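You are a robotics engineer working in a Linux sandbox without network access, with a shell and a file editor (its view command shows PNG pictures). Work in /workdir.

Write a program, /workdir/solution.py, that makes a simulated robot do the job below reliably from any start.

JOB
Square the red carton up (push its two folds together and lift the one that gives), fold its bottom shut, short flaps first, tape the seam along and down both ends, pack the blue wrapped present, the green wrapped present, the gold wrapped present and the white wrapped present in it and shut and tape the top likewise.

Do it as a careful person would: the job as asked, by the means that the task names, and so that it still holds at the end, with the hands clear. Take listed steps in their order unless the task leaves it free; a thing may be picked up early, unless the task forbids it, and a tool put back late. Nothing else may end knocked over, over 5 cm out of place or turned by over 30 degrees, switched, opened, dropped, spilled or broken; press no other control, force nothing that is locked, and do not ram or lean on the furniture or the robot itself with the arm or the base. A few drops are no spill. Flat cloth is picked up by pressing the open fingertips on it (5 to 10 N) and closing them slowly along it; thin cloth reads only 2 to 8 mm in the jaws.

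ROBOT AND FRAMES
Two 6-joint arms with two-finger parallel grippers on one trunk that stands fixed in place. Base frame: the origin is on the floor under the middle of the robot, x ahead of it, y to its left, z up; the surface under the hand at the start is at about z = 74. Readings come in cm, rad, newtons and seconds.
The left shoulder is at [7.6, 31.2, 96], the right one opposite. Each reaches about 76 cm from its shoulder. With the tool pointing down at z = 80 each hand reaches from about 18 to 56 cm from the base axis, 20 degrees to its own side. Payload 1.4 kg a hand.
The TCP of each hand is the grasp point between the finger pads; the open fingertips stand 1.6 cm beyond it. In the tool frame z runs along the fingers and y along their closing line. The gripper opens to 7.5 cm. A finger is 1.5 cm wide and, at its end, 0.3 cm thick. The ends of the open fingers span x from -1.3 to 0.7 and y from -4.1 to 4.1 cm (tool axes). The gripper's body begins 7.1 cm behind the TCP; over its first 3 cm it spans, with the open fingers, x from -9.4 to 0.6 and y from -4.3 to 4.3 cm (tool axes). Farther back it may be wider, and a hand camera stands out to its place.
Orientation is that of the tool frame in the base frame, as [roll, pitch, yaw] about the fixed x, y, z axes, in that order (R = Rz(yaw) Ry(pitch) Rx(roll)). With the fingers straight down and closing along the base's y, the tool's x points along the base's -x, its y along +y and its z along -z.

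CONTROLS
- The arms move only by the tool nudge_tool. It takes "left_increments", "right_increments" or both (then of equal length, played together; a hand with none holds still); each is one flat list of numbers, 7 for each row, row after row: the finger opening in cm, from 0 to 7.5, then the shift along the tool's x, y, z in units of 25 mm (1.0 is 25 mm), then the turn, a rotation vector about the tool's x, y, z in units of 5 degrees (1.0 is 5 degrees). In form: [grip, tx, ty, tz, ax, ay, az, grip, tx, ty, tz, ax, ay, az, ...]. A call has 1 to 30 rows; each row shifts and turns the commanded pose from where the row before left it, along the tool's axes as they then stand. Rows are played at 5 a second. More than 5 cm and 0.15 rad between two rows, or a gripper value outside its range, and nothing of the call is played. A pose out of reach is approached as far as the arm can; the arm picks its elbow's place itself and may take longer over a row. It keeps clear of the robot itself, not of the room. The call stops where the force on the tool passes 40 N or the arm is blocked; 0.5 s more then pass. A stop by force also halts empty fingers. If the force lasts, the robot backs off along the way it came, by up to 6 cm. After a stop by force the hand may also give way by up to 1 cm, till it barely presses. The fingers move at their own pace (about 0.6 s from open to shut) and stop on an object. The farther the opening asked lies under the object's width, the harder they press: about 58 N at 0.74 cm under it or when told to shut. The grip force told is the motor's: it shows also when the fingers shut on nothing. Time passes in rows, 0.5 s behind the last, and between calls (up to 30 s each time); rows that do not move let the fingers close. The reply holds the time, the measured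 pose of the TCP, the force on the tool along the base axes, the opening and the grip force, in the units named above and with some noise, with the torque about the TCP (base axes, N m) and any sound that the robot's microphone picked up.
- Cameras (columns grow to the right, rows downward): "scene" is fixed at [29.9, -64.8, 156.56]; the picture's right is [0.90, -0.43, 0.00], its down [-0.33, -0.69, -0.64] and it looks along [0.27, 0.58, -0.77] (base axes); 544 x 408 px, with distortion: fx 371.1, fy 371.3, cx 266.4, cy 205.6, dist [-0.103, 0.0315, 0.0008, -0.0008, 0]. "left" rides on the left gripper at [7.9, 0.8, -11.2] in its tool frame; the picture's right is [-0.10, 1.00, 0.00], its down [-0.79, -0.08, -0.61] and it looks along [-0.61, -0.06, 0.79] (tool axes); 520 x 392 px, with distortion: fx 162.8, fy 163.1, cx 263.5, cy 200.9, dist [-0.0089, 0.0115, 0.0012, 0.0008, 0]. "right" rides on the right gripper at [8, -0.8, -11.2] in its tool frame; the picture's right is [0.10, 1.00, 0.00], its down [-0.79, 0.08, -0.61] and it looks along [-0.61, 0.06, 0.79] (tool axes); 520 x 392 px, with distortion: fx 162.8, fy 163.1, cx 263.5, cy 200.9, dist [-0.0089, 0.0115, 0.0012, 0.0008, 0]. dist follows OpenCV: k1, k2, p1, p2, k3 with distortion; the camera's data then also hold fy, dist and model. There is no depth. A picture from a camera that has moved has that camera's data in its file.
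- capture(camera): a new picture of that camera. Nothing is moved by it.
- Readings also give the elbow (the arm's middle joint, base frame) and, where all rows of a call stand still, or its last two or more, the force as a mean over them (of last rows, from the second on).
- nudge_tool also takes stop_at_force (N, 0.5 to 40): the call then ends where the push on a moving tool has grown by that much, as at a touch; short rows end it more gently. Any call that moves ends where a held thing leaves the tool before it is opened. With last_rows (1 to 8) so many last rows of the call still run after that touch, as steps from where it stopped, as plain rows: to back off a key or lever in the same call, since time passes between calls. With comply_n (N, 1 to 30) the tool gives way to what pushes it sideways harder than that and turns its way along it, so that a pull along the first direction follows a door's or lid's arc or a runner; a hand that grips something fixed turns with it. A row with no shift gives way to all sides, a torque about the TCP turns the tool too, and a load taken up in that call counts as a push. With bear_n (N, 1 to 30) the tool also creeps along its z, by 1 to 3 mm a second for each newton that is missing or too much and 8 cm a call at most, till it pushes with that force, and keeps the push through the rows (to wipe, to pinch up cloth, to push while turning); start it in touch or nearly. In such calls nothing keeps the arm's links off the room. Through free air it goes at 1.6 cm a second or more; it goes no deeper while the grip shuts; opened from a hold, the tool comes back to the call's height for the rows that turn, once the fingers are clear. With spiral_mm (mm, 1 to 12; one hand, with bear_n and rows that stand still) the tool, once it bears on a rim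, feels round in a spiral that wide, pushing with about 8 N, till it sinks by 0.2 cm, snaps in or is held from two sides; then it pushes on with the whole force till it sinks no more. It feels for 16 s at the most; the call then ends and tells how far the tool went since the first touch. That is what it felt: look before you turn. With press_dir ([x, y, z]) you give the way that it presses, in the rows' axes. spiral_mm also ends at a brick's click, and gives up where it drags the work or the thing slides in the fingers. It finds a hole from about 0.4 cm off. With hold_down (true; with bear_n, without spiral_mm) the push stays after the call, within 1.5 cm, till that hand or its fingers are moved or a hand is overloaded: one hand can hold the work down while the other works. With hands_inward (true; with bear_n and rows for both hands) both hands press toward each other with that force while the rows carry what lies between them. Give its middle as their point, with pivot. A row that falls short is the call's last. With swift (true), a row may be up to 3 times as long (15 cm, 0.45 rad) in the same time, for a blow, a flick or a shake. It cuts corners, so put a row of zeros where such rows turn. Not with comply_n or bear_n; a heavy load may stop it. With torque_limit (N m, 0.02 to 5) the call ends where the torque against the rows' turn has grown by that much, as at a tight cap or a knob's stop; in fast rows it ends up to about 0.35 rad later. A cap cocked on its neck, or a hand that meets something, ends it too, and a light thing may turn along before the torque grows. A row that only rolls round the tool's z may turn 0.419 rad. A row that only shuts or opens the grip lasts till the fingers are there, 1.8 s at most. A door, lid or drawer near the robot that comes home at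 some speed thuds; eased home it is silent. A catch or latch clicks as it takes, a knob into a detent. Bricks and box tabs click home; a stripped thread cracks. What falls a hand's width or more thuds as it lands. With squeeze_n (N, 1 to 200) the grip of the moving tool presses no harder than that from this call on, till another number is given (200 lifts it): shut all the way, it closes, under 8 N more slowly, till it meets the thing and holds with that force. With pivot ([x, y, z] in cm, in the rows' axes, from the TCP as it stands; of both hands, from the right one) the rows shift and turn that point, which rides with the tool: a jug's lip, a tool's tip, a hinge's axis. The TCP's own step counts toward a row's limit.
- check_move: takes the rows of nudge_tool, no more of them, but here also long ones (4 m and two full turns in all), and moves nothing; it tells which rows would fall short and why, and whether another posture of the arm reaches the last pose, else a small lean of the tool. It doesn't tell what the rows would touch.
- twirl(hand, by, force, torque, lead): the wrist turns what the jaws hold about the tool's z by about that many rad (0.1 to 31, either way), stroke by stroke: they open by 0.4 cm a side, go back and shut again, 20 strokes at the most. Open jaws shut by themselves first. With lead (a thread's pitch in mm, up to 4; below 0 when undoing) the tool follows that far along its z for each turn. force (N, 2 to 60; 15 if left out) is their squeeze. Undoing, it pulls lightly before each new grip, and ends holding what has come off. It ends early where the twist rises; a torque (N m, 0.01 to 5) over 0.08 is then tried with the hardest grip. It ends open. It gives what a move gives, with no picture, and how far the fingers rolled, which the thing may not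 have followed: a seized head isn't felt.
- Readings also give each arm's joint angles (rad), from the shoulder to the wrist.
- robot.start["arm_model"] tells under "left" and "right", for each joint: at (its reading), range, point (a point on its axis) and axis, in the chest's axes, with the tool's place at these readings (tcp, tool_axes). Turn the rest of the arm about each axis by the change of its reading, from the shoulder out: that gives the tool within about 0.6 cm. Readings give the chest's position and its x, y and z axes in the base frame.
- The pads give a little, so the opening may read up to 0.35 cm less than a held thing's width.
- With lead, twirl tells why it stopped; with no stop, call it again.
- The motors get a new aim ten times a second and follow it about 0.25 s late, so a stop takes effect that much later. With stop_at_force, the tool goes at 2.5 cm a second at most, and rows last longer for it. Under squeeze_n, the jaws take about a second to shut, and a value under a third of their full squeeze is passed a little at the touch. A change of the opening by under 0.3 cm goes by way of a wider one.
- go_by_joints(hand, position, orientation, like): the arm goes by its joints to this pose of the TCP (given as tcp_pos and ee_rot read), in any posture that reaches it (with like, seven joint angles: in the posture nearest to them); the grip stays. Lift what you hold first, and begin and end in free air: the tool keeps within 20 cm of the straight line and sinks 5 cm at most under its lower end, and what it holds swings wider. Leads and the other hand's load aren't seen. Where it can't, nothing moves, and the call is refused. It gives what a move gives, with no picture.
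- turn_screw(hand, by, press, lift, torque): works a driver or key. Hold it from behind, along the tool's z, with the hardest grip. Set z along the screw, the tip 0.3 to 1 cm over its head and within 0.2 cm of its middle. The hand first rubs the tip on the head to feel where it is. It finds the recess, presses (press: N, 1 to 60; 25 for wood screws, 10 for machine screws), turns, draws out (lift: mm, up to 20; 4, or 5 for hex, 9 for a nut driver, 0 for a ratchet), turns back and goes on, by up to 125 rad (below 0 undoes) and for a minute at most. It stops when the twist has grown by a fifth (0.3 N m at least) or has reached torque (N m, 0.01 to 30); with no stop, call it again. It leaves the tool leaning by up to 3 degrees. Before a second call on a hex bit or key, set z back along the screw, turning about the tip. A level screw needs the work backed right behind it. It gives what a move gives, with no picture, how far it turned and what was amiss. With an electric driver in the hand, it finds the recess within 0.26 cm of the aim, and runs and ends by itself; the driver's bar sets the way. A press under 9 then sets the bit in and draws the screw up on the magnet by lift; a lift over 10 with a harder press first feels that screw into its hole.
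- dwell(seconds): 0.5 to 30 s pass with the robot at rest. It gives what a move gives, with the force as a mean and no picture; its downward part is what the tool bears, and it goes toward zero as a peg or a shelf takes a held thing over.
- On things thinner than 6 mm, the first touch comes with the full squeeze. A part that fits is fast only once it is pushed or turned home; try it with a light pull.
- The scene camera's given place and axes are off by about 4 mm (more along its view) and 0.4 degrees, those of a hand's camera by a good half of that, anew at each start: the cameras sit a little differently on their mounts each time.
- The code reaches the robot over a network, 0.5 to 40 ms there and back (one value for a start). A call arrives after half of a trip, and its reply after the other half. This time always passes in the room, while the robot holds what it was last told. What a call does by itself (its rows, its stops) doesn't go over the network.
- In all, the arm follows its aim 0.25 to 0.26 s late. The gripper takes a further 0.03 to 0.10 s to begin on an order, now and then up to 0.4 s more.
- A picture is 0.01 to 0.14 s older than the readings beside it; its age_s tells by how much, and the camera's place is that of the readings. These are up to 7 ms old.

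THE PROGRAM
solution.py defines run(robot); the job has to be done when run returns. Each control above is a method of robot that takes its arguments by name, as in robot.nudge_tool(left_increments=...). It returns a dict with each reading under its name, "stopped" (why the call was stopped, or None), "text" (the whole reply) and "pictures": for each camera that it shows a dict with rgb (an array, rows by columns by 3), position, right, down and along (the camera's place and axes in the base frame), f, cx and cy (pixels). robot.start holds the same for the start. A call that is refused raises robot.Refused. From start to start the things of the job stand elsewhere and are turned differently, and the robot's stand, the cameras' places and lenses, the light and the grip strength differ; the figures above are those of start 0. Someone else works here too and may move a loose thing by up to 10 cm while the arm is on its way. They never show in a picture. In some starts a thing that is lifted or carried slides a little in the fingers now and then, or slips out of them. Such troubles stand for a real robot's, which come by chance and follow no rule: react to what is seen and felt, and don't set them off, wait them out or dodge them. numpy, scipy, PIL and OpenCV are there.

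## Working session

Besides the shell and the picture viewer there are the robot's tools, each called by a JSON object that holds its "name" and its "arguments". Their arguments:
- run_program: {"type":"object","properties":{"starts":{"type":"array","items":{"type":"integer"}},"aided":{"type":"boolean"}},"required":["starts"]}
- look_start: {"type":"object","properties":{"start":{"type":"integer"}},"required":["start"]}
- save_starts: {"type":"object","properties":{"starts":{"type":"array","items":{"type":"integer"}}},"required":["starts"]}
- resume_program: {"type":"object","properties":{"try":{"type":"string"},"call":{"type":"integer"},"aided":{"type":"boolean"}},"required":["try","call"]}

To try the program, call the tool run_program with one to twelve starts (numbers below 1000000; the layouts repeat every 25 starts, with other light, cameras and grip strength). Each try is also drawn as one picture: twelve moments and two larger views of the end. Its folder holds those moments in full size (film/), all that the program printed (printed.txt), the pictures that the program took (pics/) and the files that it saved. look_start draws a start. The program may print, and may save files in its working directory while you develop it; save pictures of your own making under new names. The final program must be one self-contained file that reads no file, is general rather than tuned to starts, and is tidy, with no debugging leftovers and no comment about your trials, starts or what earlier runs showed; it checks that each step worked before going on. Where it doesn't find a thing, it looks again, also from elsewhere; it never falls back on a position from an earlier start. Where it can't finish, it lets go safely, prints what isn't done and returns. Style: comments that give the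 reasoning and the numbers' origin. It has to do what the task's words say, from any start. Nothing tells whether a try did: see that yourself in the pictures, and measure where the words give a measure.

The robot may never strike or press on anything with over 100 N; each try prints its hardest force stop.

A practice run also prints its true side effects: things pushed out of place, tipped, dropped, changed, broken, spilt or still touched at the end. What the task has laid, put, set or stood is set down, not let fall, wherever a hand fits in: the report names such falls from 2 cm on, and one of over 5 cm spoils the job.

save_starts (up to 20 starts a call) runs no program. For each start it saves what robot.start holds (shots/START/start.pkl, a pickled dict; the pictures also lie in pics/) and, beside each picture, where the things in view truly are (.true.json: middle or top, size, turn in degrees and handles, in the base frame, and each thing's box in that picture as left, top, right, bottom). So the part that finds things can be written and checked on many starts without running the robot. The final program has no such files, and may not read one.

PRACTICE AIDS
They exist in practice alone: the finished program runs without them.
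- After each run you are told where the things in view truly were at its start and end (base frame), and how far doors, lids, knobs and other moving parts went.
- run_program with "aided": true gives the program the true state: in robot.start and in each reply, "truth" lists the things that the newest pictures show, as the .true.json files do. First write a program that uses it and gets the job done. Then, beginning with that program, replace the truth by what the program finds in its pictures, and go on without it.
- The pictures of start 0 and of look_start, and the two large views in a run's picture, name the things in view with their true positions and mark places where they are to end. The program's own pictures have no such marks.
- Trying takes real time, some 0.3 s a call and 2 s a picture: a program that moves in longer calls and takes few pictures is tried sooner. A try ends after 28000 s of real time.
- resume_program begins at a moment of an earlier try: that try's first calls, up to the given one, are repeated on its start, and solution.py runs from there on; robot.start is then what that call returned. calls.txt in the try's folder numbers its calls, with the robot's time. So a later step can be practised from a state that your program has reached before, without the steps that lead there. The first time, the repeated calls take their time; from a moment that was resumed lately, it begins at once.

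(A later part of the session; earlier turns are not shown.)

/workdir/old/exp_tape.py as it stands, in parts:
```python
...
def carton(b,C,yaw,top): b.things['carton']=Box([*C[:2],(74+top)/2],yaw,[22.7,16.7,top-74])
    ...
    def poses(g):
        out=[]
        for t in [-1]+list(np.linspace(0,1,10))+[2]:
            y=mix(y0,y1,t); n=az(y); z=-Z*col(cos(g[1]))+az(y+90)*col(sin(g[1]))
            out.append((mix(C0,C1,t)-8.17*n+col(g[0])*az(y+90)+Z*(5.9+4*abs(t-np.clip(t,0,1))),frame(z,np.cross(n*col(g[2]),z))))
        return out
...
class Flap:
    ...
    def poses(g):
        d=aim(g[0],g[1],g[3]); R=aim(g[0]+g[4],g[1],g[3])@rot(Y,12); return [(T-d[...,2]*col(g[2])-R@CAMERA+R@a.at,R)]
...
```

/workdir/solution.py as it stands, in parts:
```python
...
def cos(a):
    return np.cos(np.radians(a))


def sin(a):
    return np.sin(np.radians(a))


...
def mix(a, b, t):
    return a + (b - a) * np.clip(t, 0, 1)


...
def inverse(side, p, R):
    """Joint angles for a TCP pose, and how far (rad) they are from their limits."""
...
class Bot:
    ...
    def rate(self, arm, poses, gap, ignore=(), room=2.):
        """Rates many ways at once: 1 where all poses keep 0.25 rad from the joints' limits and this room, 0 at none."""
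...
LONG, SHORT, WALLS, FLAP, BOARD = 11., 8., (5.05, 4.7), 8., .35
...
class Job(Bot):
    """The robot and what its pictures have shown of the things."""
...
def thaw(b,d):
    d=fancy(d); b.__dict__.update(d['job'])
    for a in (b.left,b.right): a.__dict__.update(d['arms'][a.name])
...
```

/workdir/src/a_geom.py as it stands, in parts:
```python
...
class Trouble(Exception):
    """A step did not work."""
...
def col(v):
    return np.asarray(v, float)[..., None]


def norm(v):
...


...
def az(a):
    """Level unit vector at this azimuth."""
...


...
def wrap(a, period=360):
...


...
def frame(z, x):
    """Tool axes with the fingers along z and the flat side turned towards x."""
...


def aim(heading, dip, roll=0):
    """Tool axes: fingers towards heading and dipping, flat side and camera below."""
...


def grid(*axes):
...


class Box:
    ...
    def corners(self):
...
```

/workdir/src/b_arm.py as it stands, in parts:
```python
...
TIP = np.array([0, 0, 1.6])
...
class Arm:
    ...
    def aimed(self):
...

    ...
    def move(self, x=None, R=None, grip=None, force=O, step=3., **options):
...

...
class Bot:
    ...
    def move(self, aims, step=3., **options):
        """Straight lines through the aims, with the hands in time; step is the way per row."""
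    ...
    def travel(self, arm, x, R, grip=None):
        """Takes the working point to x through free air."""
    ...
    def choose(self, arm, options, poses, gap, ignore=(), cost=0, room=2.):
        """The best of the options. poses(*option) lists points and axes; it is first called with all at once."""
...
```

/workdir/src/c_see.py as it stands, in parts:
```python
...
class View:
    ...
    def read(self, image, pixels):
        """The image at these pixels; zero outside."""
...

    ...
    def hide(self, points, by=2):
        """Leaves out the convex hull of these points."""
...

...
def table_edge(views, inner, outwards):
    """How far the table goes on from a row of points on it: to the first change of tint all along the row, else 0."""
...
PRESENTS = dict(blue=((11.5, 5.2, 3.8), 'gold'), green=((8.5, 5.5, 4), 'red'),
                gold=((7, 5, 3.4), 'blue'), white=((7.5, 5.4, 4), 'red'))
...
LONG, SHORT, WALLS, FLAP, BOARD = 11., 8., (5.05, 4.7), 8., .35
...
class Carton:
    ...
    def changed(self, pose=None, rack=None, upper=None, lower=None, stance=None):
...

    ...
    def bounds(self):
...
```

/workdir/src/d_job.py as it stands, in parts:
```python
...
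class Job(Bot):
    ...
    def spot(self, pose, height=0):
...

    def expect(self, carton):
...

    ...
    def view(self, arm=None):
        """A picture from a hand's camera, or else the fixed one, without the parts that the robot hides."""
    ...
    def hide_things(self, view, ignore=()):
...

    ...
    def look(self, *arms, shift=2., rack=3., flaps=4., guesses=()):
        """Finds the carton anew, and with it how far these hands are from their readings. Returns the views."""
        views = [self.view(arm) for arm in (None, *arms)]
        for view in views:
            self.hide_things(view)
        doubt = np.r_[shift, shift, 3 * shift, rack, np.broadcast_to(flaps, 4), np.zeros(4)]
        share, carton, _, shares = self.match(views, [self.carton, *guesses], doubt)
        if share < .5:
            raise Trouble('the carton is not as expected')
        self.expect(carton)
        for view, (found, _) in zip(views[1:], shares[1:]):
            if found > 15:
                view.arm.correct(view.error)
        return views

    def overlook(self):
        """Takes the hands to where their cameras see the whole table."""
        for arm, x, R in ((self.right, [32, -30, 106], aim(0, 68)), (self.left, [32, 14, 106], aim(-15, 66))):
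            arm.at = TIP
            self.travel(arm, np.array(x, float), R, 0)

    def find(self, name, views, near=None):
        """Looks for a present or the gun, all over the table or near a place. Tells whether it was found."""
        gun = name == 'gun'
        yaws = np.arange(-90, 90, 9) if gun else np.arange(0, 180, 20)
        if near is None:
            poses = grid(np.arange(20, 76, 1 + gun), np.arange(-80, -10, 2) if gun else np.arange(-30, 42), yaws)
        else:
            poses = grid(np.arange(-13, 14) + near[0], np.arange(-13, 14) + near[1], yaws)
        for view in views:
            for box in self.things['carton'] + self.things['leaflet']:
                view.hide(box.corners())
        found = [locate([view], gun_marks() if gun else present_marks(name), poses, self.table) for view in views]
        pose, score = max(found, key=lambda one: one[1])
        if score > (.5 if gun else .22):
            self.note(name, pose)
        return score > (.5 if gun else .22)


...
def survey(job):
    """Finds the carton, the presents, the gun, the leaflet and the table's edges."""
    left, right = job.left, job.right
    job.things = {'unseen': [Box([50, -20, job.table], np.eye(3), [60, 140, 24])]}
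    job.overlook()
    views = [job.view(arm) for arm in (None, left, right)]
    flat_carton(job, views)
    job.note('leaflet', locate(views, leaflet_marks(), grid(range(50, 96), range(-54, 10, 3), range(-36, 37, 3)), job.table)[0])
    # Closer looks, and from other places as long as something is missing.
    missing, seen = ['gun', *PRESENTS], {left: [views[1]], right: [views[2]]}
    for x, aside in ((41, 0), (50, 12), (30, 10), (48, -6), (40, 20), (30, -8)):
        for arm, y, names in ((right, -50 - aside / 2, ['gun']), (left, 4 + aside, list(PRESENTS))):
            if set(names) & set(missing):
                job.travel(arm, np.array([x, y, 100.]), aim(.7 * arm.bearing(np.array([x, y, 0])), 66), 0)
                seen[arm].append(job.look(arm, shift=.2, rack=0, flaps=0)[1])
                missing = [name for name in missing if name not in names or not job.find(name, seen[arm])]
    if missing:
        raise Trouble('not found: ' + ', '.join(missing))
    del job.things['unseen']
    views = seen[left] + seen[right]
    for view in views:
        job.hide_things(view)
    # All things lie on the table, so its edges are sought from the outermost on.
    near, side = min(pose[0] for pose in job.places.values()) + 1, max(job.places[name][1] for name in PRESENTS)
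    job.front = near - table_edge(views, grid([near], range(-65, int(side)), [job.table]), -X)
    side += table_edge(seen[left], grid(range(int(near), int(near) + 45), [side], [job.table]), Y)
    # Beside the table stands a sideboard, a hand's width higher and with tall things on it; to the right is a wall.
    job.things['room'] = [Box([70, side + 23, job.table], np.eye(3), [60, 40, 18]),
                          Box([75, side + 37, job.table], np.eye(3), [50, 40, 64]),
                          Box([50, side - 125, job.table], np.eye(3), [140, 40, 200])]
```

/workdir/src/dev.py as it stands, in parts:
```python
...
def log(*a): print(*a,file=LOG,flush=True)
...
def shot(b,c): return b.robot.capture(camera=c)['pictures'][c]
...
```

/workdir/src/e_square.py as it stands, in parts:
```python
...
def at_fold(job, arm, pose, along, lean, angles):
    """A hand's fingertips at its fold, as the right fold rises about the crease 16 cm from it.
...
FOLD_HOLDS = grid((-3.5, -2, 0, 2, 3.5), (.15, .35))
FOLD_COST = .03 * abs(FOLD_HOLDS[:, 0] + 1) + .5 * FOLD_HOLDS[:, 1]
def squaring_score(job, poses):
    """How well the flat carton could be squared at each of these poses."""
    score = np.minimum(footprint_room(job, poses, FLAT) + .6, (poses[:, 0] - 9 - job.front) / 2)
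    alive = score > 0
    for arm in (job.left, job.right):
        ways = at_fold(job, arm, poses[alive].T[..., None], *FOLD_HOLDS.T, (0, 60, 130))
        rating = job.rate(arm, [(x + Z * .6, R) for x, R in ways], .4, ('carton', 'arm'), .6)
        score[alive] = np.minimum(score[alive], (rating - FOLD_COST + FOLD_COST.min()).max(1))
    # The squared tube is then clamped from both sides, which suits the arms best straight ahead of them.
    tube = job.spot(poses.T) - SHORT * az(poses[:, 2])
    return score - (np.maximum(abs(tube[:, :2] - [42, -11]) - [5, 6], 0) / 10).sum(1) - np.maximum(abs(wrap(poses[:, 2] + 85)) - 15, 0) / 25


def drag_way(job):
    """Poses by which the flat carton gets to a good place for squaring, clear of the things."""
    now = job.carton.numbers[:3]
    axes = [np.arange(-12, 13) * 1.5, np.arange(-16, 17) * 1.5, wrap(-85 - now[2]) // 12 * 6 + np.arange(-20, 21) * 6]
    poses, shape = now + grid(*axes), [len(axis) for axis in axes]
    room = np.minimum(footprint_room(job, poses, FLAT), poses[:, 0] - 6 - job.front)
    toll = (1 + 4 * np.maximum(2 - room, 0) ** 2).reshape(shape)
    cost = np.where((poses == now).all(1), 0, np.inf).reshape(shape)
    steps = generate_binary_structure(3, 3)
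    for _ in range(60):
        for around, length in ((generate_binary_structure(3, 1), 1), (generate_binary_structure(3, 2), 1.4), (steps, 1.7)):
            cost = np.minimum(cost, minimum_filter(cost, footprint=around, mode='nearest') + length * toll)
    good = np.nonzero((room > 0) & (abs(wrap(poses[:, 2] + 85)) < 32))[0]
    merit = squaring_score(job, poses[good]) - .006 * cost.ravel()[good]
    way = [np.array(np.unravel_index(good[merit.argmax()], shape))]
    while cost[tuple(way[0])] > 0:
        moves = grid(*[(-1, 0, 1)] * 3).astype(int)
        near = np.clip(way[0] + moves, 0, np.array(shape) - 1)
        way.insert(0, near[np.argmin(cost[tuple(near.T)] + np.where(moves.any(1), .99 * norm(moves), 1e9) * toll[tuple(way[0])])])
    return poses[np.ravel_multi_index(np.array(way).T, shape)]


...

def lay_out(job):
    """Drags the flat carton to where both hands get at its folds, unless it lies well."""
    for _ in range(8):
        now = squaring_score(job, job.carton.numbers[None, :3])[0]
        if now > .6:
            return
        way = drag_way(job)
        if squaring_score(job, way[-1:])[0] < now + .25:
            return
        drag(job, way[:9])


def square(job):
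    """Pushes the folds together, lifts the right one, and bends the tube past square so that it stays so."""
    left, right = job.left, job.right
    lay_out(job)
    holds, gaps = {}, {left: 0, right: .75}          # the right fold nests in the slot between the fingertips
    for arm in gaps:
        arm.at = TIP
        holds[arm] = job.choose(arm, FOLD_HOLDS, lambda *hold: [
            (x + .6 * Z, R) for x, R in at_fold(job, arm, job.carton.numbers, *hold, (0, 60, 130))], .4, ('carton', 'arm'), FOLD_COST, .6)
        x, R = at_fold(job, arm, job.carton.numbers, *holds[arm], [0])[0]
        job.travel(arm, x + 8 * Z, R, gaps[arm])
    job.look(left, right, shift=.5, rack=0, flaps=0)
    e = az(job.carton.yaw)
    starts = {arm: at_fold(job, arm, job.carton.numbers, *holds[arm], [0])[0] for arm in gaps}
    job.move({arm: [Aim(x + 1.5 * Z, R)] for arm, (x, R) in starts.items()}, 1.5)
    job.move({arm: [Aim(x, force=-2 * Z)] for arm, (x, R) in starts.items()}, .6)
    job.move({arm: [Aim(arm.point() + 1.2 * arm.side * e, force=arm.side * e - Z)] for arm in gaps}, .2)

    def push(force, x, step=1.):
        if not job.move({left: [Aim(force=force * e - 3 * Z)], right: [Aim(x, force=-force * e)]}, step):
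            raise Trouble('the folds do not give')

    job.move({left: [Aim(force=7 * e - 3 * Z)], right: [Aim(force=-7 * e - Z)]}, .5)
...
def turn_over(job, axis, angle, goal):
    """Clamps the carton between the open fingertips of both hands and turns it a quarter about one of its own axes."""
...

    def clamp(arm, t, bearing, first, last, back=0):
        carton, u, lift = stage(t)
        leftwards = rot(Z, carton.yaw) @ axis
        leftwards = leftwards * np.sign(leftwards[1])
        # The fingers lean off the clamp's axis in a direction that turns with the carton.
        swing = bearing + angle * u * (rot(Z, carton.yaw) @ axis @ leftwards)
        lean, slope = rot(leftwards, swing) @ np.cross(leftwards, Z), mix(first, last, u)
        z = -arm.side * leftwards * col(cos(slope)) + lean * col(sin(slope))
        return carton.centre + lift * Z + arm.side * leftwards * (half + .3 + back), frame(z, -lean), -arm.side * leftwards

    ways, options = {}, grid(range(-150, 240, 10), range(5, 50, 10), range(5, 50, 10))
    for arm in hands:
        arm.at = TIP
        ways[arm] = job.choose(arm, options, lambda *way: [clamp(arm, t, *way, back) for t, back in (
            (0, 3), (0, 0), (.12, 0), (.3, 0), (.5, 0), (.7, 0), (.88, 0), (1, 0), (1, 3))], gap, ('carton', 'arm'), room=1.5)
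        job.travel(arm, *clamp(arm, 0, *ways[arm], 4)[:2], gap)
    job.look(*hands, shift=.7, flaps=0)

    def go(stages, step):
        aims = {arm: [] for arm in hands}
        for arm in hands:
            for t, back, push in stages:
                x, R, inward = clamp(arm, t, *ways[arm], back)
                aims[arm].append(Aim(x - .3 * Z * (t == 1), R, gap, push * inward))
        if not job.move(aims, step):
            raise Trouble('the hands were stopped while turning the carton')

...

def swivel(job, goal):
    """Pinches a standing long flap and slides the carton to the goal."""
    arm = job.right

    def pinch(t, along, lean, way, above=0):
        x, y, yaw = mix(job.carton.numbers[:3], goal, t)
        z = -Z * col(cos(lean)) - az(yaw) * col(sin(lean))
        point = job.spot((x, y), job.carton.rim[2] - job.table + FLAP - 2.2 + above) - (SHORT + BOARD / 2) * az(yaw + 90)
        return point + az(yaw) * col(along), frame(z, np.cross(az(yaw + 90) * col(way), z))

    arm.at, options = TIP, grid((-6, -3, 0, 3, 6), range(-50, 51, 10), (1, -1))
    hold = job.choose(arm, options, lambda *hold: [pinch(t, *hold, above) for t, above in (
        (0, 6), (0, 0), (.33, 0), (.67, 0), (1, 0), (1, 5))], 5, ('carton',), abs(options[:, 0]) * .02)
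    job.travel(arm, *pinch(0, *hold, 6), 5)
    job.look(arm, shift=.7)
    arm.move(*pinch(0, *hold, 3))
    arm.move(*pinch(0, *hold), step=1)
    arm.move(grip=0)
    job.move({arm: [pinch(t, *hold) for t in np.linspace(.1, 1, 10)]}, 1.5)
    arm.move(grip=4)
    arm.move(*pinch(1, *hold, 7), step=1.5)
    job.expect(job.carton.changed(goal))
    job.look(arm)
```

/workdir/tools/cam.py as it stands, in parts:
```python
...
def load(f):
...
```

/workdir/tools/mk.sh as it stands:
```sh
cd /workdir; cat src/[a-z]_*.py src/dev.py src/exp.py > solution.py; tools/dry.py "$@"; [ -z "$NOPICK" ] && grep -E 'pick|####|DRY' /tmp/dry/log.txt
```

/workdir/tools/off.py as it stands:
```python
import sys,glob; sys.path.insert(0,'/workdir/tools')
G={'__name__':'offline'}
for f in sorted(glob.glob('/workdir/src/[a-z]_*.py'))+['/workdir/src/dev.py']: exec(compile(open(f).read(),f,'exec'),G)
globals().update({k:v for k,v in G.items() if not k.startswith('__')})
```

```bash
cd /workdir; python3 - <<'E'
s=open('src/e_square.py').read()
s=s.replace("def clamp(arm, t, bearing, first, last, back=0):","def clamp(arm, t, bearing, first, last, face, back=0):")
s=s.replace("frame(z, -lean), -arm.side * leftwards","frame(z, lean * col(face)), -arm.side * leftwards")
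s=s.replace("grid(range(-150, 240, 10), range(5, 50, 10), range(5, 50, 10))","grid(range(-90, 200, 10), range(5, 50, 10), range(5, 50, 10), (1, -1))")
s=s.replace("""    tube = job.spot(poses.T) - SHORT * az(poses[:, 2])
    return score - (np.maximum(abs(tube[:, :2] - [42, -11]) - [5, 6], 0) / 10).sum(1) - np.maximum(abs(wrap(poses[:, 2] + 85)) - 15, 0) / 25""",
"""    tube = job.spot(poses.T) - SHORT * az(poses[:, 2])
    return score - (np.maximum(abs(tube[:, :2] - [42, -10]) - [5, 6], 0) / 10).sum(1) - np.maximum(abs(wrap(poses[:, 2] + 92)) - 12, 0) / 25""")
s=s.replace("wrap(-85 - now[2])","wrap(-90 - now[2])").replace("wrap(poses[:, 2] + 85)","wrap(poses[:, 2] + 90)")
open('src/e_square.py','w').write(s)
s=open('src/d_job.py').read()
a=s.index("    # Closer looks, and from other"); b=s.index("    missing, seen =")
s=s[:a]+"""    for view in views:
        view.hide(job.carton.bounds().corners(), 3)
    x, y = job.carton.centre[:2]
    job.front = x - 6 - table_edge(views[1:], grid([x - 6], np.arange(-30, 36) + y, [job.table]), -X)
"""+s[a:]
a=s.index("    views = seen[left] + seen[right]"); b=s.index("    # Beside the table stands")
s=s[:a]+"""    for view in seen[left]:
        job.hide_things(view)
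    side = max(job.places[name][1] for name in PRESENTS)
    side += table_edge(seen[left], grid(np.arange(4, 48) + job.front, [side], [job.table]), Y)
"""+s[b:]
s=s.replace("grid(np.arange(20, 76, 1 + gun)","grid(np.arange(self.front + 2, 76, 1 + gun)")
open('src/d_job.py','w').write(s)
E
python3 /tmp/t9.py | cut -c1-100
cat > src/exp.py <<'E'
RESUME=None; LAST=None
def probe(b):
    if os.getcwd()=='/tmp/dry': return
    a=b.right; b.things={}; b.travel(b.left,np.array([30,45,105.]),aim(30,70),0); b.travel(a,np.array([28,0,106.]),aim(55,85),0)
    p,R=a.command
    for x in (4,10,14,18,22):
        rows=[0,*(R.T@([x,0,106]-p)/2.5),0,0,0]+[0,*(R.T@(-2*Z)/2.5),0,0,0]*18
        log(x,b.robot.r.check_move(right_increments=[float(v) for v in rows])['text'][:330])
    shot(b,'scene')
PLAN=[('probe',probe),('survey',survey),('square',square),('turn1',lambda b:turn_over(b,X,-90,np.array([43,-10,-95.]))),('swivel',lambda b:swivel(b,np.array([45,-19,-10.])))]
E
tools/mk.sh 100 101 105 108
```

```text
100 [ 50.68 -18.81 -75.78] front 29.9 side 29.4 leaf [ 78.85 -16.97   0.5 ] 5s 
101 [ 51.33 -30.85 -78.33] front 25.3 side 24.2 leaf [ 70.42 -17.28  -5.6 ] 5s 
102 [ 40.84 -29.33 -90.82] front 24.6 side 18.8 leaf [ 64.05 -15.95 -12.6 ] 5s 
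103 [ 50.78 -35.09 -69.97] front 29.2 side 13.6 leaf [ 69.07 -35.05   8.65] 6s 
(MISSED green)104 [ 45.65 -18.6  -72.2 ] front 29.7 side 29.2 leaf [ 71.95 -15.8   16.25] 6s 
105 [ 52.87 -26.38  13.02] front 29.3 side 14.6 leaf [ 77.3  -35.27  -1.  ] 5s 
106 [ 49.67 -20.52 -90.01] front 29.8 side 24.7 leaf [ 78.85 -21.87  -0.15] 6s 
107 [ 34.3  -25.96 -93.5 ] front 19.8 side 24.1 leaf [ 58.58 -19.03  -2.1 ] 5s 
108 [  46.01  -25.74 -124.26] front 24.8 side 24.0 leaf [ 70.8  -15.35  -8.75] 6s 
109 [ 48.67  -9.64 -49.49] front 25.1 side 34.0 leaf [ 72.57 -12.22  -2.4 ] 5s 
(MISSED gold)110 [ 49.24 -18.09 -87.42] front 34.0 side 29.6 leaf [ 83.42 -17.12   0.5 ] 6s 
(MISSED gold)111 [ 43.27 -21.97 -86.58] front 29.4 side 24.0 leaf [ 74.85 -12.73   6.65] 8s 
100   line 1224 PLAN=[('probe',probe),('survey',survey),('square',square),('turn1',lambda b:turn_over(b,X,-90,np.array([43,-10,-95.]))),('swivel',lambda b:s
  line 1125 hold = job.choose(arm, options, lambda *hold: [pinch(t, *hold, above) for t, above in (
  line 1194 sc=s.rate(arm,poses(*options.T),gap,ignore,room); k=np.argmax(sc-cost); log('   pick',sys._getframe(1).f_code.co_name,arm.name,'%.2f'%sc[k],
  line 385 raise Trouble('no room or reach for the %s hand' % arm.name)
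 Trouble('no room or reach for the right hand')
101   line 1224 PLAN=[('probe',probe),('survey',survey),('square',square),('turn1',lambda b:turn_over(b,X,-90,np.array([43,-10,-95.]))),('swivel',lambda b:s
  line 1125 hold = job.choose(arm, options, lambda *hold: [pinch(t, *hold, above) for t, above in (
  line 1194 sc=s.rate(arm,poses(*options.T),gap,ignore,room); k=np.argmax(sc-cost); log('   pick',sys._getframe(1).f_code.co_name,arm.name,'%.2f'%sc[k],
  line 385 raise Trouble('no room or reach for the %s hand' % arm.name)
 Trouble('no room or reach for the right hand')
105   line 1224 PLAN=[('probe',probe),('survey',survey),('square',square),('turn1',lambda b:turn_over(b,X,-90,np.array([43,-10,-95.]))),('swivel',lambda b:s
  line 1125 hold = job.choose(arm, options, lambda *hold: [pinch(t, *hold, above) for t, above in (
  line 1194 sc=s.rate(arm,poses(*options.T),gap,ignore,room); k=np.argmax(sc-cost); log('   pick',sys._getframe(1).f_code.co_name,arm.name,'%.2f'%sc[k],
  line 385 raise Trouble('no room or reach for the %s hand' % arm.name)
 Trouble('no room or reach for the right hand')
108   line 1224 PLAN=[('probe',probe),('survey',survey),('square',square),('turn1',lambda b:turn_over(b,X,-90,np.array([43,-10,-95.]))),('swivel',lambda b:s
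  line 1125 hold = job.choose(arm, options, lambda *hold: [pinch(t, *hold, above) for t, above in (
  line 1194 sc=s.rate(arm,poses(*options.T),gap,ignore,room); k=np.argmax(sc-cost); log('   pick',sys._getframe(1).f_code.co_name,arm.name,'%.2f'%sc[k],
  line 385 raise Trouble('no room or reach for the %s hand' % arm.name)
 Trouble('no room or reach for the right hand')
####  100
   pick square left 0.91 [0.   0.15]
   pick square right 0.91 [-2.    0.15]
   pick turn_over left 1.00 [20. 45. 25. -1.]
   pick turn_over right 0.93 [20. 35. 35. -1.]
   pick swivel right -1.02 [-3.  0.  1.]
####  101
   pick square left 0.91 [-3.5   0.15]
   pick square right 0.88 [-2.    0.15]
   pick turn_over left 1.00 [30. 45. 25.  1.]
   pick turn_over right 0.89 [20. 45. 25. -1.]
   pick swivel right -0.99 [  3. -10.   1.]
####  105
   pick square left 0.91 [-2.    0.15]
   pick square right 0.91 [-2.    0.15]
   pick turn_over left 0.62 [20. 45. 35.  1.]
   pick turn_over right 0.66 [20. 35. 45. -1.]
   pick swivel right -1.01 [-3.  0.  1.]
####  108
   pick square left 0.91 [-2.    0.15]
   pick square right 0.91 [0.   0.15]
   pick turn_over left 1.00 [30. 25. 25.  1.]
   pick turn_over right 0.82 [20. 35. 45. -1.]
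   pick swivel right -1.00 [-3.  0.  1.]
```

```bash
cd /workdir; python3 - <<'E'
s=open('src/d_job.py').read()
a=s.index("    def overlook"); b=s.index("    def find")
s=s[:a]+'''    def overlook(self, *arms):
        """Takes these hands, or both, out of the way, to where their cameras see the whole table."""
        places = {self.right: ([32, -38, 106], aim(8, 64)), self.left: ([32, 14, 106], aim(-18, 64))}
        for arm in arms or sorted(places, key=lambda arm: -arm.p[2]):
            arm.at = TIP
            self.travel(arm, np.array(places[arm][0], float), places[arm][1], 0)

    def until_still(self, name='carton'):
        """Repeats an approach that ends with a look, till the thing lies where the hand was aimed. Someone may move it."""
        for _ in range(4):
            before = self.carton.numbers[:3] if name == 'carton' else self.places[name]
            yield
            change = (self.carton.numbers[:3] if name == 'carton' else self.places[name]) - before
            if norm(change[:2]) < 2.5 and abs(wrap(change[2], 180)) < 10:
                return
        raise Trouble('the %s does not lie still' % name)

'''+s[b:]
open('src/d_job.py','w').write(s)
s=open('src/e_square.py').read()
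a=s.index("    lay_out(job)\n    holds"); b=s.index("    e = az(job.carton.yaw)\n    starts")
s=s[:a]+'''    holds, gaps = {}, {left: 0, right: .75}          # the right fold nests in the slot between the fingertips
    for _ in job.until_still():
        lay_out(job)
        for arm in gaps:
            arm.at = TIP
            holds[arm] = job.choose(arm, FOLD_HOLDS, lambda *hold: [(x + .6 * Z, R) for x, R in at_fold(
                job, arm, job.carton.numbers, *hold, (0, 60, 130))], .4, ('carton', 'arm'), FOLD_COST, .6)
            x, R = at_fold(job, arm, job.carton.numbers, *holds[arm], [0])[0]
            job.travel(arm, x + 8 * Z, R, gaps[arm])
        job.look(left, right, shift=.5, rack=0, flaps=0)
'''+s[b:]
a=s.index("    for arm in hands:\n        arm.at = TIP\n        ways"); b=s.index("    def go(stages")
s=s[:a]+'''    for _ in job.until_still():
        for arm in hands:
            arm.at = TIP
            ways[arm] = job.choose(arm, options, lambda *way: [clamp(arm, t, *way, back) for t, back in (
                (0, 3), (0, 0), (.12, 0), (.3, 0), (.5, 0), (.7, 0), (.88, 0), (1, 0), (1, 3))], gap, ('carton', 'arm'), room=1.5)
            job.travel(arm, *clamp(arm, 0, *ways[arm], 4)[:2], gap)
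        job.look(*hands, shift=.7, flaps=0)

'''+s[b:]
a=s.index("    hold = job.choose(arm, options, lambda *hold: [pinch"); b=s.index("    arm.move(*pinch(0, *hold, 3))")
s=s[:a]+'''    job.overlook(job.left)
    for _ in job.until_still():
        hold = job.choose(arm, options, lambda *hold: [pinch(t, *hold, above) for t, above in (
            (0, 6), (0, 0), (.33, 0), (.67, 0), (1, 0), (1, 5))], 5, ('carton',), abs(options[:, 0]) * .02)
        job.travel(arm, *pinch(0, *hold, 6), 5)
        job.look(arm, shift=.7)
'''+s[b:]
open('src/e_square.py','w').write(s)
E
tools/mk.sh 100 108
```

```text
100   line 1239 PLAN=[('probe',probe),('survey',survey),('square',square),('turn1',lambda b:turn_over(b,X,-90,np.array([43,-10,-95.]))),('swivel',lambda b:s
  line 1140 hold = job.choose(arm, options, lambda *hold: [pinch(t, *hold, above) for t, above in (
  line 1209 sc=s.rate(arm,poses(*options.T),gap,ignore,room); k=np.argmax(sc-cost); log('   pick',sys._getframe(1).f_code.co_name,arm.name,'%.2f'%sc[k],
  line 385 raise Trouble('no room or reach for the %s hand' % arm.name)
 Trouble('no room or reach for the right hand')
108   line 1239 PLAN=[('probe',probe),('survey',survey),('square',square),('turn1',lambda b:turn_over(b,X,-90,np.array([43,-10,-95.]))),('swivel',lambda b:s
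  line 1140 hold = job.choose(arm, options, lambda *hold: [pinch(t, *hold, above) for t, above in (
  line 1209 sc=s.rate(arm,poses(*options.T),gap,ignore,room); k=np.argmax(sc-cost); log('   pick',sys._getframe(1).f_code.co_name,arm.name,'%.2f'%sc[k],
  line 385 raise Trouble('no room or reach for the %s hand' % arm.name)
 Trouble('no room or reach for the right hand')
####  100
   pick square left 0.91 [0.   0.15]
   pick square right 0.91 [-2.    0.15]
   pick square left 0.91 [0.   0.15]
   pick square right 0.91 [-2.    0.15]
   pick turn_over left 1.00 [20. 45. 25. -1.]
   pick turn_over right 0.93 [20. 35. 35. -1.]
   pick swivel right -1.02 [-3.  0.  1.]
####  108
   pick square left 0.91 [-2.    0.15]
   pick square right 0.91 [0.   0.15]
   pick square left 0.91 [-2.    0.15]
   pick square right 0.91 [0.   0.15]
   pick turn_over left 1.00 [30. 25. 25.  1.]
   pick turn_over right 0.82 [20. 35. 45. -1.]
   pick swivel right -1.00 [-3.  0.  1.]
```

```bash
cd /workdir; grep -H -E "swivel\(b" runs/02*/solution.py | grep -v def | cut -c1-200 | tail -3; cat > /tmp/t14.py <<'E'
import sys; sys.path.insert(0,'/workdir/tools')
from vis import *
off.G['log']=lambda *a:None
d,st=pickle.load(open('view/surveys.pkl','rb'))[100]
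class R_: start=st
j=Job(R_()); thaw(j,d); j.things={}
for arm in (j.left,j.right): arm.slant=O
options=grid((-6,-3,0,3,6),range(-80,81,10),(1,-1))
for s0,g in (([43,-10,-95],[45,-19,-10]),([43,-10,-95],[45,-19,-190]),([43,-10,-95],[44,-15,-50]),([44,-15,-50],[45,-19,-10]),([43,-10,-95],[44,-15,-140]),([44,-15,-140],[45,-19,-190])):
 for arm in (j.left,j.right):
  for sd in (-1,1):
    def pinch(t, along, lean, way, above=0):
        x, y, yaw = mix(np.array(s0,float), np.array(g), t)
        z = -Z * col(cos(lean)) - az(yaw) * col(sin(lean))
        point = j.spot((x, y), 18.15 + FLAP - 2.2 + above) + sd*(SHORT + BOARD / 2) * az(yaw + 90)
        return point + az(yaw) * col(along), frame(z, np.cross(az(yaw + 90) * col(way), z))
    P=[pinch(t,*options.T,a) for t,a in ((0,5),(0,0),(.5,0),(1,0),(1,4))]
    sc=j.rate(arm,P,5,('arm',)); k=sc.argmax()
    if sc[k]>-.5: print(s0,g,arm.name,sd,options[k],'%.2f'%sc[k],[round(float(inverse(arm.side,x[k]-R[k]@TIP,R[k])[1]),2) for x,R in P])
E
python3 /tmp/t14.py
```

```text
runs/020_start21/solution.py:    swivel(b,R,C,-10,np.array([44,-19,0]),-100,rim); b.shot('scene'); b.box()
runs/022_start21/solution.py:    swivel(b,R,np.array([43.9,-16.7,0]),-10,np.array([44,-18,0]),-100,92.2); R.go([40,-36,106],ori(50,25,0)); b.shot('scene'); b.box()
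runs/023_start21/solution.py:    swivel(b,R,C,yaw+90,np.array([44,-18,92.2]),-100); shot(b,'scene')
[43, -10, -95] [45, -19, -10] left -1 [ -6. -80.   1.] 1.00 [0.4, 0.4, 0.83, 0.38, 0.27]
[43, -10, -95] [45, -19, -10] left 1 [ -6. -80.   1.] 1.00 [0.29, 0.29, 0.86, 0.61, 0.61]
[43, -10, -95] [45, -19, -190] right -1 [-6. 40. -1.] 1.00 [0.51, 0.71, 0.96, 0.73, 0.49]
[43, -10, -95] [45, -19, -190] right 1 [-6. 60. -1.] 1.00 [0.36, 0.58, 1.08, 0.86, 0.99]
[43, -10, -95] [44, -15, -50] left -1 [ -6. -80.   1.] 1.00 [0.4, 0.4, 0.7, 0.85, 0.96]
[43, -10, -95] [44, -15, -50] left 1 [ -6. -80.   1.] 1.00 [0.29, 0.29, 0.72, 0.85, 0.96]
[43, -10, -95] [44, -15, -50] right -1 [3. 0. 1.] -0.38 [-0.06, -0.04, 0.13, 0.09, -0.09]
[44, -15, -50] [45, -19, -10] left -1 [ -6. -80.   1.] 1.00 [0.98, 0.85, 0.83, 0.38, 0.27]
[44, -15, -50] [45, -19, -10] left 1 [ -6. -80.   1.] 1.00 [0.99, 0.85, 0.86, 0.61, 0.61]
[44, -15, -50] [45, -19, -10] right -1 [  3. -60.   1.] 1.00 [0.3, 0.49, 0.76, 0.76, 0.9]
[44, -15, -50] [45, -19, -10] right 1 [  6. -80.   1.] 0.57 [0.14, 0.14, 0.39, 0.76, 0.76]
[43, -10, -95] [44, -15, -140] right -1 [-6. 30. -1.] 1.00 [0.32, 0.52, 0.64, 0.67, 0.5]
[43, -10, -95] [44, -15, -140] right 1 [-6. 60. -1.] 1.00 [0.36, 0.58, 0.77, 1.03, 1.03]
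[44, -15, -140] [45, -19, -190] right -1 [-6. 40. -1.] 1.00 [0.76, 0.96, 0.91, 0.73, 0.49]
[44, -15, -140] [45, -19, -190] right 1 [-6. 40. -1.] 1.00 [0.51, 0.81, 0.94, 0.95, 0.79]
```

```bash
cd /workdir; python3 - <<'E'
s=open('src/e_square.py').read()
a=s.index("def swivel")
s=s[:a]+'''def swivel(job, goal):
    """Pinches a standing long flap and slides the carton to the goal, whichever way round suits the arm."""
    arm = job.right

    def pinch(t, along, lean, face, side, other_way, above=0):
        start = job.carton.numbers[:3]
        turn = wrap(goal[2] - start[2], 180)
        yaw = start[2] + t * (turn - 180 * np.sign(turn) * other_way)
        z = -Z * col(cos(lean)) - az(yaw) * col(sin(lean))
        point = job.spot(mix(start, goal, t), job.carton.rim[2] - job.table + FLAP - 2.2 + above)
        return point + az(yaw) * col(along) + (SHORT + BOARD / 2) * az(yaw + 90 * side), frame(z, np.cross(az(yaw + 90 * face), z))

    arm.at, options = TIP, grid((-6, -3, 0, 3, 6), range(-60, 61, 10), (1, -1), (1, -1), (0, 1))
    job.overlook(job.left)
    for _ in job.until_still():
        hold = job.choose(arm, options, lambda *hold: [pinch(t, *hold, above) for t, above in (
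            (0, 6), (0, 0), (.25, 0), (.5, 0), (.75, 0), (1, 0), (1, 6))], 5, ('carton',), abs(options) @ [.02, .002, 0, 0, .05])
        job.travel(arm, *pinch(0, *hold, 6), 5)
        job.look(arm, shift=.7)
    arm.move(*pinch(0, *hold, 3))
    arm.move(*pinch(0, *hold), step=1)
    arm.move(grip=0)
    job.move({arm: [pinch(t, *hold) for t in np.linspace(.1, 1, 10)]}, 1.5)
    arm.move(grip=4)
    arm.move(*pinch(1, *hold, 7), step=1.5)
    job.expect(job.carton.facing(goal[2] if abs(wrap(goal[2] - job.carton.yaw)) < 90 else None).changed(goal))
    job.look(arm)
'''
s=s.replace("job.carton.facing(goal[2] if abs(wrap(goal[2] - job.carton.yaw)) < 90 else None).changed(goal)","job.carton.changed(goal)")
open('src/e_square.py','w').write(s)
E
tools/mk.sh 100 108 103 107
```

```text
100 dry ok sim 103 cpu 7.7
108 dry ok sim 100 cpu 6.2
103 dry ok sim 104 cpu 13.2
107 dry ok sim 100 cpu 6.6
####  100
   pick square left 0.91 [0.   0.15]
   pick square right 0.91 [-2.    0.15]
   pick square left 0.91 [0.   0.15]
   pick square right 0.91 [-2.    0.15]
   pick turn_over left 1.00 [20. 45. 25. -1.]
   pick turn_over right 0.93 [20. 35. 35. -1.]
   pick swivel right 1.00 [ 0. 40. -1. -1.  1.]
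####  108
   pick square left 0.91 [-2.    0.15]
   pick square right 0.91 [0.   0.15]
   pick square left 0.91 [-2.    0.15]
   pick square right 0.91 [0.   0.15]
   pick turn_over left 1.00 [30. 25. 25.  1.]
   pick turn_over right 0.82 [20. 35. 45. -1.]
   pick swivel right 1.00 [ 0. 40. -1. -1.  1.]
####  103
   pick square left 0.91 [2.   0.15]
   pick square right 0.90 [-3.5   0.15]
   pick square left 0.91 [2.   0.15]
   pick square right 0.90 [-3.5   0.15]
   pick turn_over left 0.92 [30. 45. 35.  1.]
   pick turn_over right 0.70 [10. 45. 35. -1.]
   pick swivel right 1.00 [ 0. 40. -1. -1.  1.]
####  107
   pick square left 0.91 [0.   0.15]
   pick square right 0.91 [-2.    0.15]
   pick square left 0.91 [0.   0.15]
   pick square right 0.91 [-2.    0.15]
   pick turn_over left 0.51 [30. 45. 15.  1.]
   pick turn_over right 0.52 [20. 35. 35. -1.]
   pick swivel right 1.00 [ 0. 30. -1. -1.  1.]
```

{"name": "run_program", "arguments": {"starts": [112,113,114], "aided": true}}

```text
start 112: the program ran to its end; ended at 2 s after 2 calls; force stops 0; side effects: none; picture: runs/044_start112/film.png
truly, at the start (base frame, cm): red carton middle [36.0, -20.7, 74.2], turned 33.0 degrees; wrapped present middle [27.4, 4.7, 75.9], turned -28.0 degrees; red carton inside top [38.4, -24.5, 82.3], turned 33.0 degrees; wrapped present middle [27.6, 16.2, 76.0], turned 33.0 degrees; wrapped present middle [53.2, 11.2, 75.7], turned -141.0 degrees; wrapped present middle [38.3, 16.3, 76.0], turned -89.0 degrees; red carton left top flap middle [28.7, -15.1, 74.8], turned to 0.0 degrees (shut 90.0, open 0.0); red carton front top flap middle [31.0, -13.1, 74.2], turned to 0.0 degrees (shut 90.0, open 0.0); red carton left wall middle [33.5, -22.4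, 74.8], turned to 2.0 degrees (shut 90.0, open 0.0); red carton left bottom flap middle [38.2, -29.7, 74.8], turned to 0.0 degrees (shut 90.0, open 0.0); red carton front bottom flap middle [41.0, -28.4, 74.2], turned to 0.0 degrees (shut 90.0, open 0.0); red carton back top flap middle [44.3, -4.3, 75.1], turned to 0.0 degrees (shut 90.0, open 0.0); red carton back wall middle [49.4, -12.0, 75.1], turned to 178.0 degrees (shut 90.0, open 0.0); red carton right top flap middle [47.1, -3.0, 74.5], turned to -0.0 degrees (shut 90.0, open 0.0); kettle switch middle [58.8, 51.3, 85.8], turned to 0.0 degrees (shut 0.0, open 14.0); red carton back bottom flap middle [54.4, -19.6, 75.1], turned to 0.0 degrees (shut 90.0, open 0.0)
truly, at the end (base frame, cm): red carton middle [36.0, -20.7, 74.2], turned 33.0 degrees; wrapped present middle [27.4, 4.7, 75.9], turned -28.0 degrees; red carton inside top [38.4, -24.5, 82.3], turned 33.0 degrees; wrapped present middle [27.6, 16.2, 76.0], turned 33.0 degrees; wrapped present middle [53.2, 11.2, 75.7], turned -141.0 degrees; wrapped present middle [38.3, 16.3, 76.0], turned -89.0 degrees; red carton left top flap middle [28.7, -15.1, 74.8], turned to 0.0 degrees (shut 90.0, open 0.0); red carton front top flap middle [31.0, -13.1, 74.2], turned to 0.0 degrees (shut 90.0, open 0.0); red carton left wall middle [33.5, -22.4, 74.8], turned to 2.0 degrees (shut 90.0, open 0.0); red carton left bottom flap middle [38.2, -29.7, 74.8], turned to 0.0 degrees (shut 90.0, open 0.0); red carton front bottom flap middle [41.0, -28.4, 74.2], turned to 0.0 degrees (shut 90.0, open 0.0); red carton back top flap middle [44.3, -4.3, 75.1], turned to 0.0 degrees (shut 90.0, open 0.0); red carton back wall middle [49.4, -12.0, 75.1], turned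 to 178.0 degrees (shut 90.0, open 0.0); red carton right top flap middle [47.1, -3.0, 74.5], turned to -0.0 degrees (shut 90.0, open 0.0); red carton back bottom flap middle [54.4, -19.6, 75.1], turned to 0.0 degrees (shut 90.0, open 0.0); kettle switch middle [58.8, 51.3, 85.8], turned to 0.0 degrees (shut 0.0, open 14.0)
truly, parts that move: red carton left top flap turns from 90 (shut) to 0 (open) degrees: 0 at the start, 0 to 0 on the way, 0 at the end; red carton front top flap turns from 90 (shut) to 0 (open) degrees: 0 at the start, 0 to 0 on the way, 0 at the end; red carton left wall turns from 90 (shut) to 0 (open) degrees: 2 at the start, 2 to 2 on the way, 2 at the end; red carton left bottom flap turns from 90 (shut) to 0 (open) degrees: 0 at the start, 0 to 0 on the way, 0 at the end; red carton front bottom flap turns from 90 (shut) to 0 (open) degrees: 0 at the start, 0 to 0 on the way, 0 at the end; red carton back top flap turns from 90 (shut) to 0 (open) degrees: 0 at the start, 0 to 0 on the way, 0 at the end; red carton back wall turns from 90 (shut) to 0 (open) degrees: 178 at the start, 178 to 178 on the way, 178 at the end; red carton right top flap turns from 90 (shut) to 0 (open) degrees: -0 at the start, -0 to -0 on the way, -0 at the end

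start 113: the program ran to its end; ended at 3 s after 2 calls; force stops 0; side effects: none; picture: runs/044_start113/film.png
truly, at the start (base frame, cm): wrapped present middle [41.9, 3.3, 75.9], turned -7.0 degrees; red carton inside top [42.3, -13.9, 82.3], turned -84.0 degrees; wrapped present middle [38.7, 16.1, 76.0], turned 124.0 degrees; wrapped present middle [63.2, 6.8, 75.7], turned -67.0 degrees; wrapped present middle [53.8, 6.9, 76.0], turned -3.0 degrees; red carton left bottom flap middle [37.7, -11.4, 74.8], turned to 0.0 degrees (shut 90.0, open 0.0); red carton front bottom flap middle [37.7, -14.4, 74.2], turned to 0.0 degrees (shut 90.0, open 0.0); red carton back bottom flap middle [39.4, -30.3, 75.1], turned to 0.0 degrees (shut 90.0, open 0.0); red carton left wall middle [46.4, -10.4, 74.8], turned to 2.0 degrees (shut 90.0, open 0.0); red carton back wall middle [48.5, -29.3, 75.1], turned to 178.0 degrees (shut 90.0, open 0.0); red carton left top flap middle [55.1, -9.5, 74.8], turned to 0.0 degrees (shut 90.0, open 0.0); red carton front top flap middle [55.8, -12.5, 74.2], turned to 0.0 degrees (shut 90.0, open 0.0); red carton back top flap middle [57.5, -28.4, 75.1], turned to 0.0 degrees (shut 90.0, open 0.0)
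truly, at the end (base frame, cm): wrapped present middle [41.9, 3.3, 75.9], turned -7.0 degrees; red carton inside top [42.3, -13.9, 82.3], turned -84.0 degrees; wrapped present middle [38.7, 16.1, 76.0], turned 124.0 degrees; wrapped present middle [63.2, 6.8, 75.7], turned -67.0 degrees; wrapped present middle [53.8, 6.9, 76.0], turned -3.0 degrees; red carton left bottom flap middle [37.7, -11.4, 74.8], turned to 0.0 degrees (shut 90.0, open 0.0); red carton front bottom flap middle [37.7, -14.4, 74.2], turned to 0.0 degrees (shut 90.0, open 0.0); red carton back bottom flap middle [39.4, -30.3, 75.1], turned to 0.0 degrees (shut 90.0, open 0.0); red carton left wall middle [46.4, -10.4, 74.8], turned to 2.0 degrees (shut 90.0, open 0.0); red carton back wall middle [48.5, -29.3, 75.1], turned to 178.0 degrees (shut 90.0, open 0.0); red carton left top flap middle [55.1, -9.5, 74.8], turned to 0.0 degrees (shut 90.0, open 0.0); red carton front top flap middle [55.8, -12.5, 74.2], turned to 0.0 degrees (shut 90.0, open 0.0); red carton back top flap middle [57.5, -28.4, 75.1], turned to 0.0 degrees (shut 90.0, open 0.0); kettle switch middle [68.8, 51.3, 85.8], turned to 0.0 degrees (shut 0.0, open 14.0)
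truly, parts that move: red carton left bottom flap turns from 90 (shut) to 0 (open) degrees: 0 at the start, 0 to 0 on the way, 0 at the end; red carton front bottom flap turns from 90 (shut) to 0 (open) degrees: 0 at the start, 0 to 0 on the way, 0 at the end; red carton back bottom flap turns from 90 (shut) to 0 (open) degrees: 0 at the start, 0 to 0 on the way, 0 at the end; red carton left wall turns from 90 (shut) to 0 (open) degrees: 2 at the start, 2 to 2 on the way, 2 at the end; red carton back wall turns from 90 (shut) to 0 (open) degrees: 178 at the start, 178 to 178 on the way, 178 at the end; red carton left top flap turns from 90 (shut) to 0 (open) degrees: 0 at the start, 0 to 0 on the way, 0 at the end; red carton front top flap turns from 90 (shut) to 0 (open) degrees: 0 at the start, 0 to 0 on the way, 0 at the end; red carton back top flap turns from 90 (shut) to 0 (open) degrees: 0 at the start, 0 to 0 on the way, 0 at the end

start 114: the program ran to its end; ended at 3 s after 2 calls; force stops 0; side effects: none; picture: runs/044_start114/film.png
truly, at the start (base frame, cm): red carton middle [46.6, -11.7, 74.2], turned -80.0 degrees; wrapped present middle [51.8, 6.0, 75.9], turned 13.0 degrees; red carton inside top [42.2, -12.5, 82.3], turned -80.0 degrees; wrapped present middle [40.5, 14.1, 76.0], turned 101.0 degrees; wrapped present middle [65.4, 8.8, 75.7], turned 51.0 degrees; wrapped present middle [50.2, 15.1, 76.0], turned 168.0 degrees; red carton left bottom flap middle [37.5, -10.3, 74.8], turned to 0.0 degrees (shut 90.0, open 0.0); red carton front bottom flap middle [37.6, -13.3, 74.2], turned to 0.0 degrees (shut 90.0, open 0.0); red carton left wall middle [46.1, -8.7, 74.8], turned to 2.0 degrees (shut 90.0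, open 0.0); red carton back bottom flap middle [40.5, -29.1, 75.1], turned to 0.0 degrees (shut 90.0, open 0.0); red carton back wall middle [49.5, -27.4, 75.1], turned to 178.0 degrees (shut 90.0, open 0.0); red carton left top flap middle [54.7, -7.2, 74.8], turned to 0.0 degrees (shut 90.0, open 0.0); red carton front top flap middle [55.6, -10.1, 74.2], turned to 0.0 degrees (shut 90.0, open 0.0); red carton back top flap middle [58.5, -25.8, 75.1], turned to 0.0 degrees (shut 90.0, open 0.0)
truly, at the end (base frame, cm): red carton middle [46.6, -11.7, 74.2], turned -80.0 degrees; wrapped present middle [51.8, 6.0, 75.9], turned 13.0 degrees; red carton inside top [42.2, -12.5, 82.3], turned -80.0 degrees; wrapped present middle [40.5, 14.1, 76.0], turned 101.0 degrees; wrapped present middle [65.4, 8.8, 75.7], turned 51.0 degrees; wrapped present middle [50.2, 15.1, 76.0], turned 168.0 degrees; red carton left bottom flap middle [37.5, -10.3, 74.8], turned to 0.0 degrees (shut 90.0, open 0.0); red carton front bottom flap middle [37.6, -13.3, 74.2], turned to 0.0 degrees (shut 90.0, open 0.0); red carton left wall middle [46.1, -8.7, 74.8], turned to 2.0 degrees (shut 90.0, open 0.0); red carton back bottom flap middle [40.5, -29.1, 75.1], turned to 0.0 degrees (shut 90.0, open 0.0); red carton back wall middle [49.5, -27.4, 75.1], turned to 178.0 degrees (shut 90.0, open 0.0); red carton left top flap middle [54.7, -7.2, 74.8], turned to 0.0 degrees (shut 90.0, open 0.0); red carton front top flap middle [55.6, -10.1, 74.2], turned to 0.0 degrees (shut 90.0, open 0.0); red carton back top flap middle [58.5, -25.8, 75.1], turned to 0.0 degrees (shut 90.0, open 0.0)
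truly, parts that move: red carton left bottom flap turns from 90 (shut) to 0 (open) degrees: 0 at the start, 0 to 0 on the way, 0 at the end; red carton front bottom flap turns from 90 (shut) to 0 (open) degrees: 0 at the start, 0 to 0 on the way, 0 at the end; red carton left wall turns from 90 (shut) to 0 (open) degrees: 2 at the start, 2 to 2 on the way, 2 at the end; red carton back bottom flap turns from 90 (shut) to 0 (open) degrees: 0 at the start, 0 to 0 on the way, 0 at the end; red carton back wall turns from 90 (shut) to 0 (open) degrees: 178 at the start, 178 to 178 on the way, 178 at the end; red carton left top flap turns from 90 (shut) to 0 (open) degrees: 0 at the start, 0 to 0 on the way, 0 at the end; red carton front top flap turns from 90 (shut) to 0 (open) degrees: 0 at the start, 0 to 0 on the way, 0 at the end; red carton back top flap turns from 90 (shut) to 0 (open) degrees: 0 at the start, 0 to 0 on the way, 0 at the end
```

```bash
cd /workdir; cat runs/044_start112/log.txt runs/044_start113/log.txt | cut -c1-300
```

```text
== probe 0 t0
TROUBLE the right hand cannot reach [ 28.   0. 106.]
== probe 0 t0
TROUBLE the right hand cannot reach [ 28.   0. 106.]
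```

```bash
cd /workdir; cat > src/exp.py <<'E'
RESUME=None; LAST=None
def probe(b):
    a=b.right; b.things={}; b.travel(b.left,np.array([35,45,102.]),aim(30,60),0); b.travel(a,np.array([28,0,100.]),aim(55,65),0)
    p,R=a.command
    if os.getcwd()=='/tmp/dry': return
    for x in (12,16,20,24,28):
        rows=[0,*(R.T@([x,0,100]-p)/2.5),0,0,0]+[0,*(R.T@(-2*Z)/2.5),0,0,0]*12
        log(x,b.robot.r.check_move(right_increments=[float(v) for v in rows])['text'][:330]); b.robot.n+=1
    shot(b,'scene')
PLAN=[('probe',probe),('survey',survey),('square',square),('turn1',lambda b:turn_over(b,X,-90,np.array([43,-10,-95.]))),('swivel',lambda b:swivel(b,np.array([45,-19,-10.])))]
E
tools/mk.sh; python3 - <<'E'
import sys; sys.path.insert(0,'/workdir/tools')
from vis import *
for s,x,R in ((1,[35,45,102.],aim(30,60)),(-1,[28,0,100.],aim(55,65)),(-1,[32,-38,106],aim(8,64)),(1,[32,14,106],aim(-18,64))): print(inverse(s,np.array(x)-R@TIP,R)[1])
E
```

```text
0.5612129404767903
0.5265307176652061
0.23597197327319663
0.29215027592051546
```

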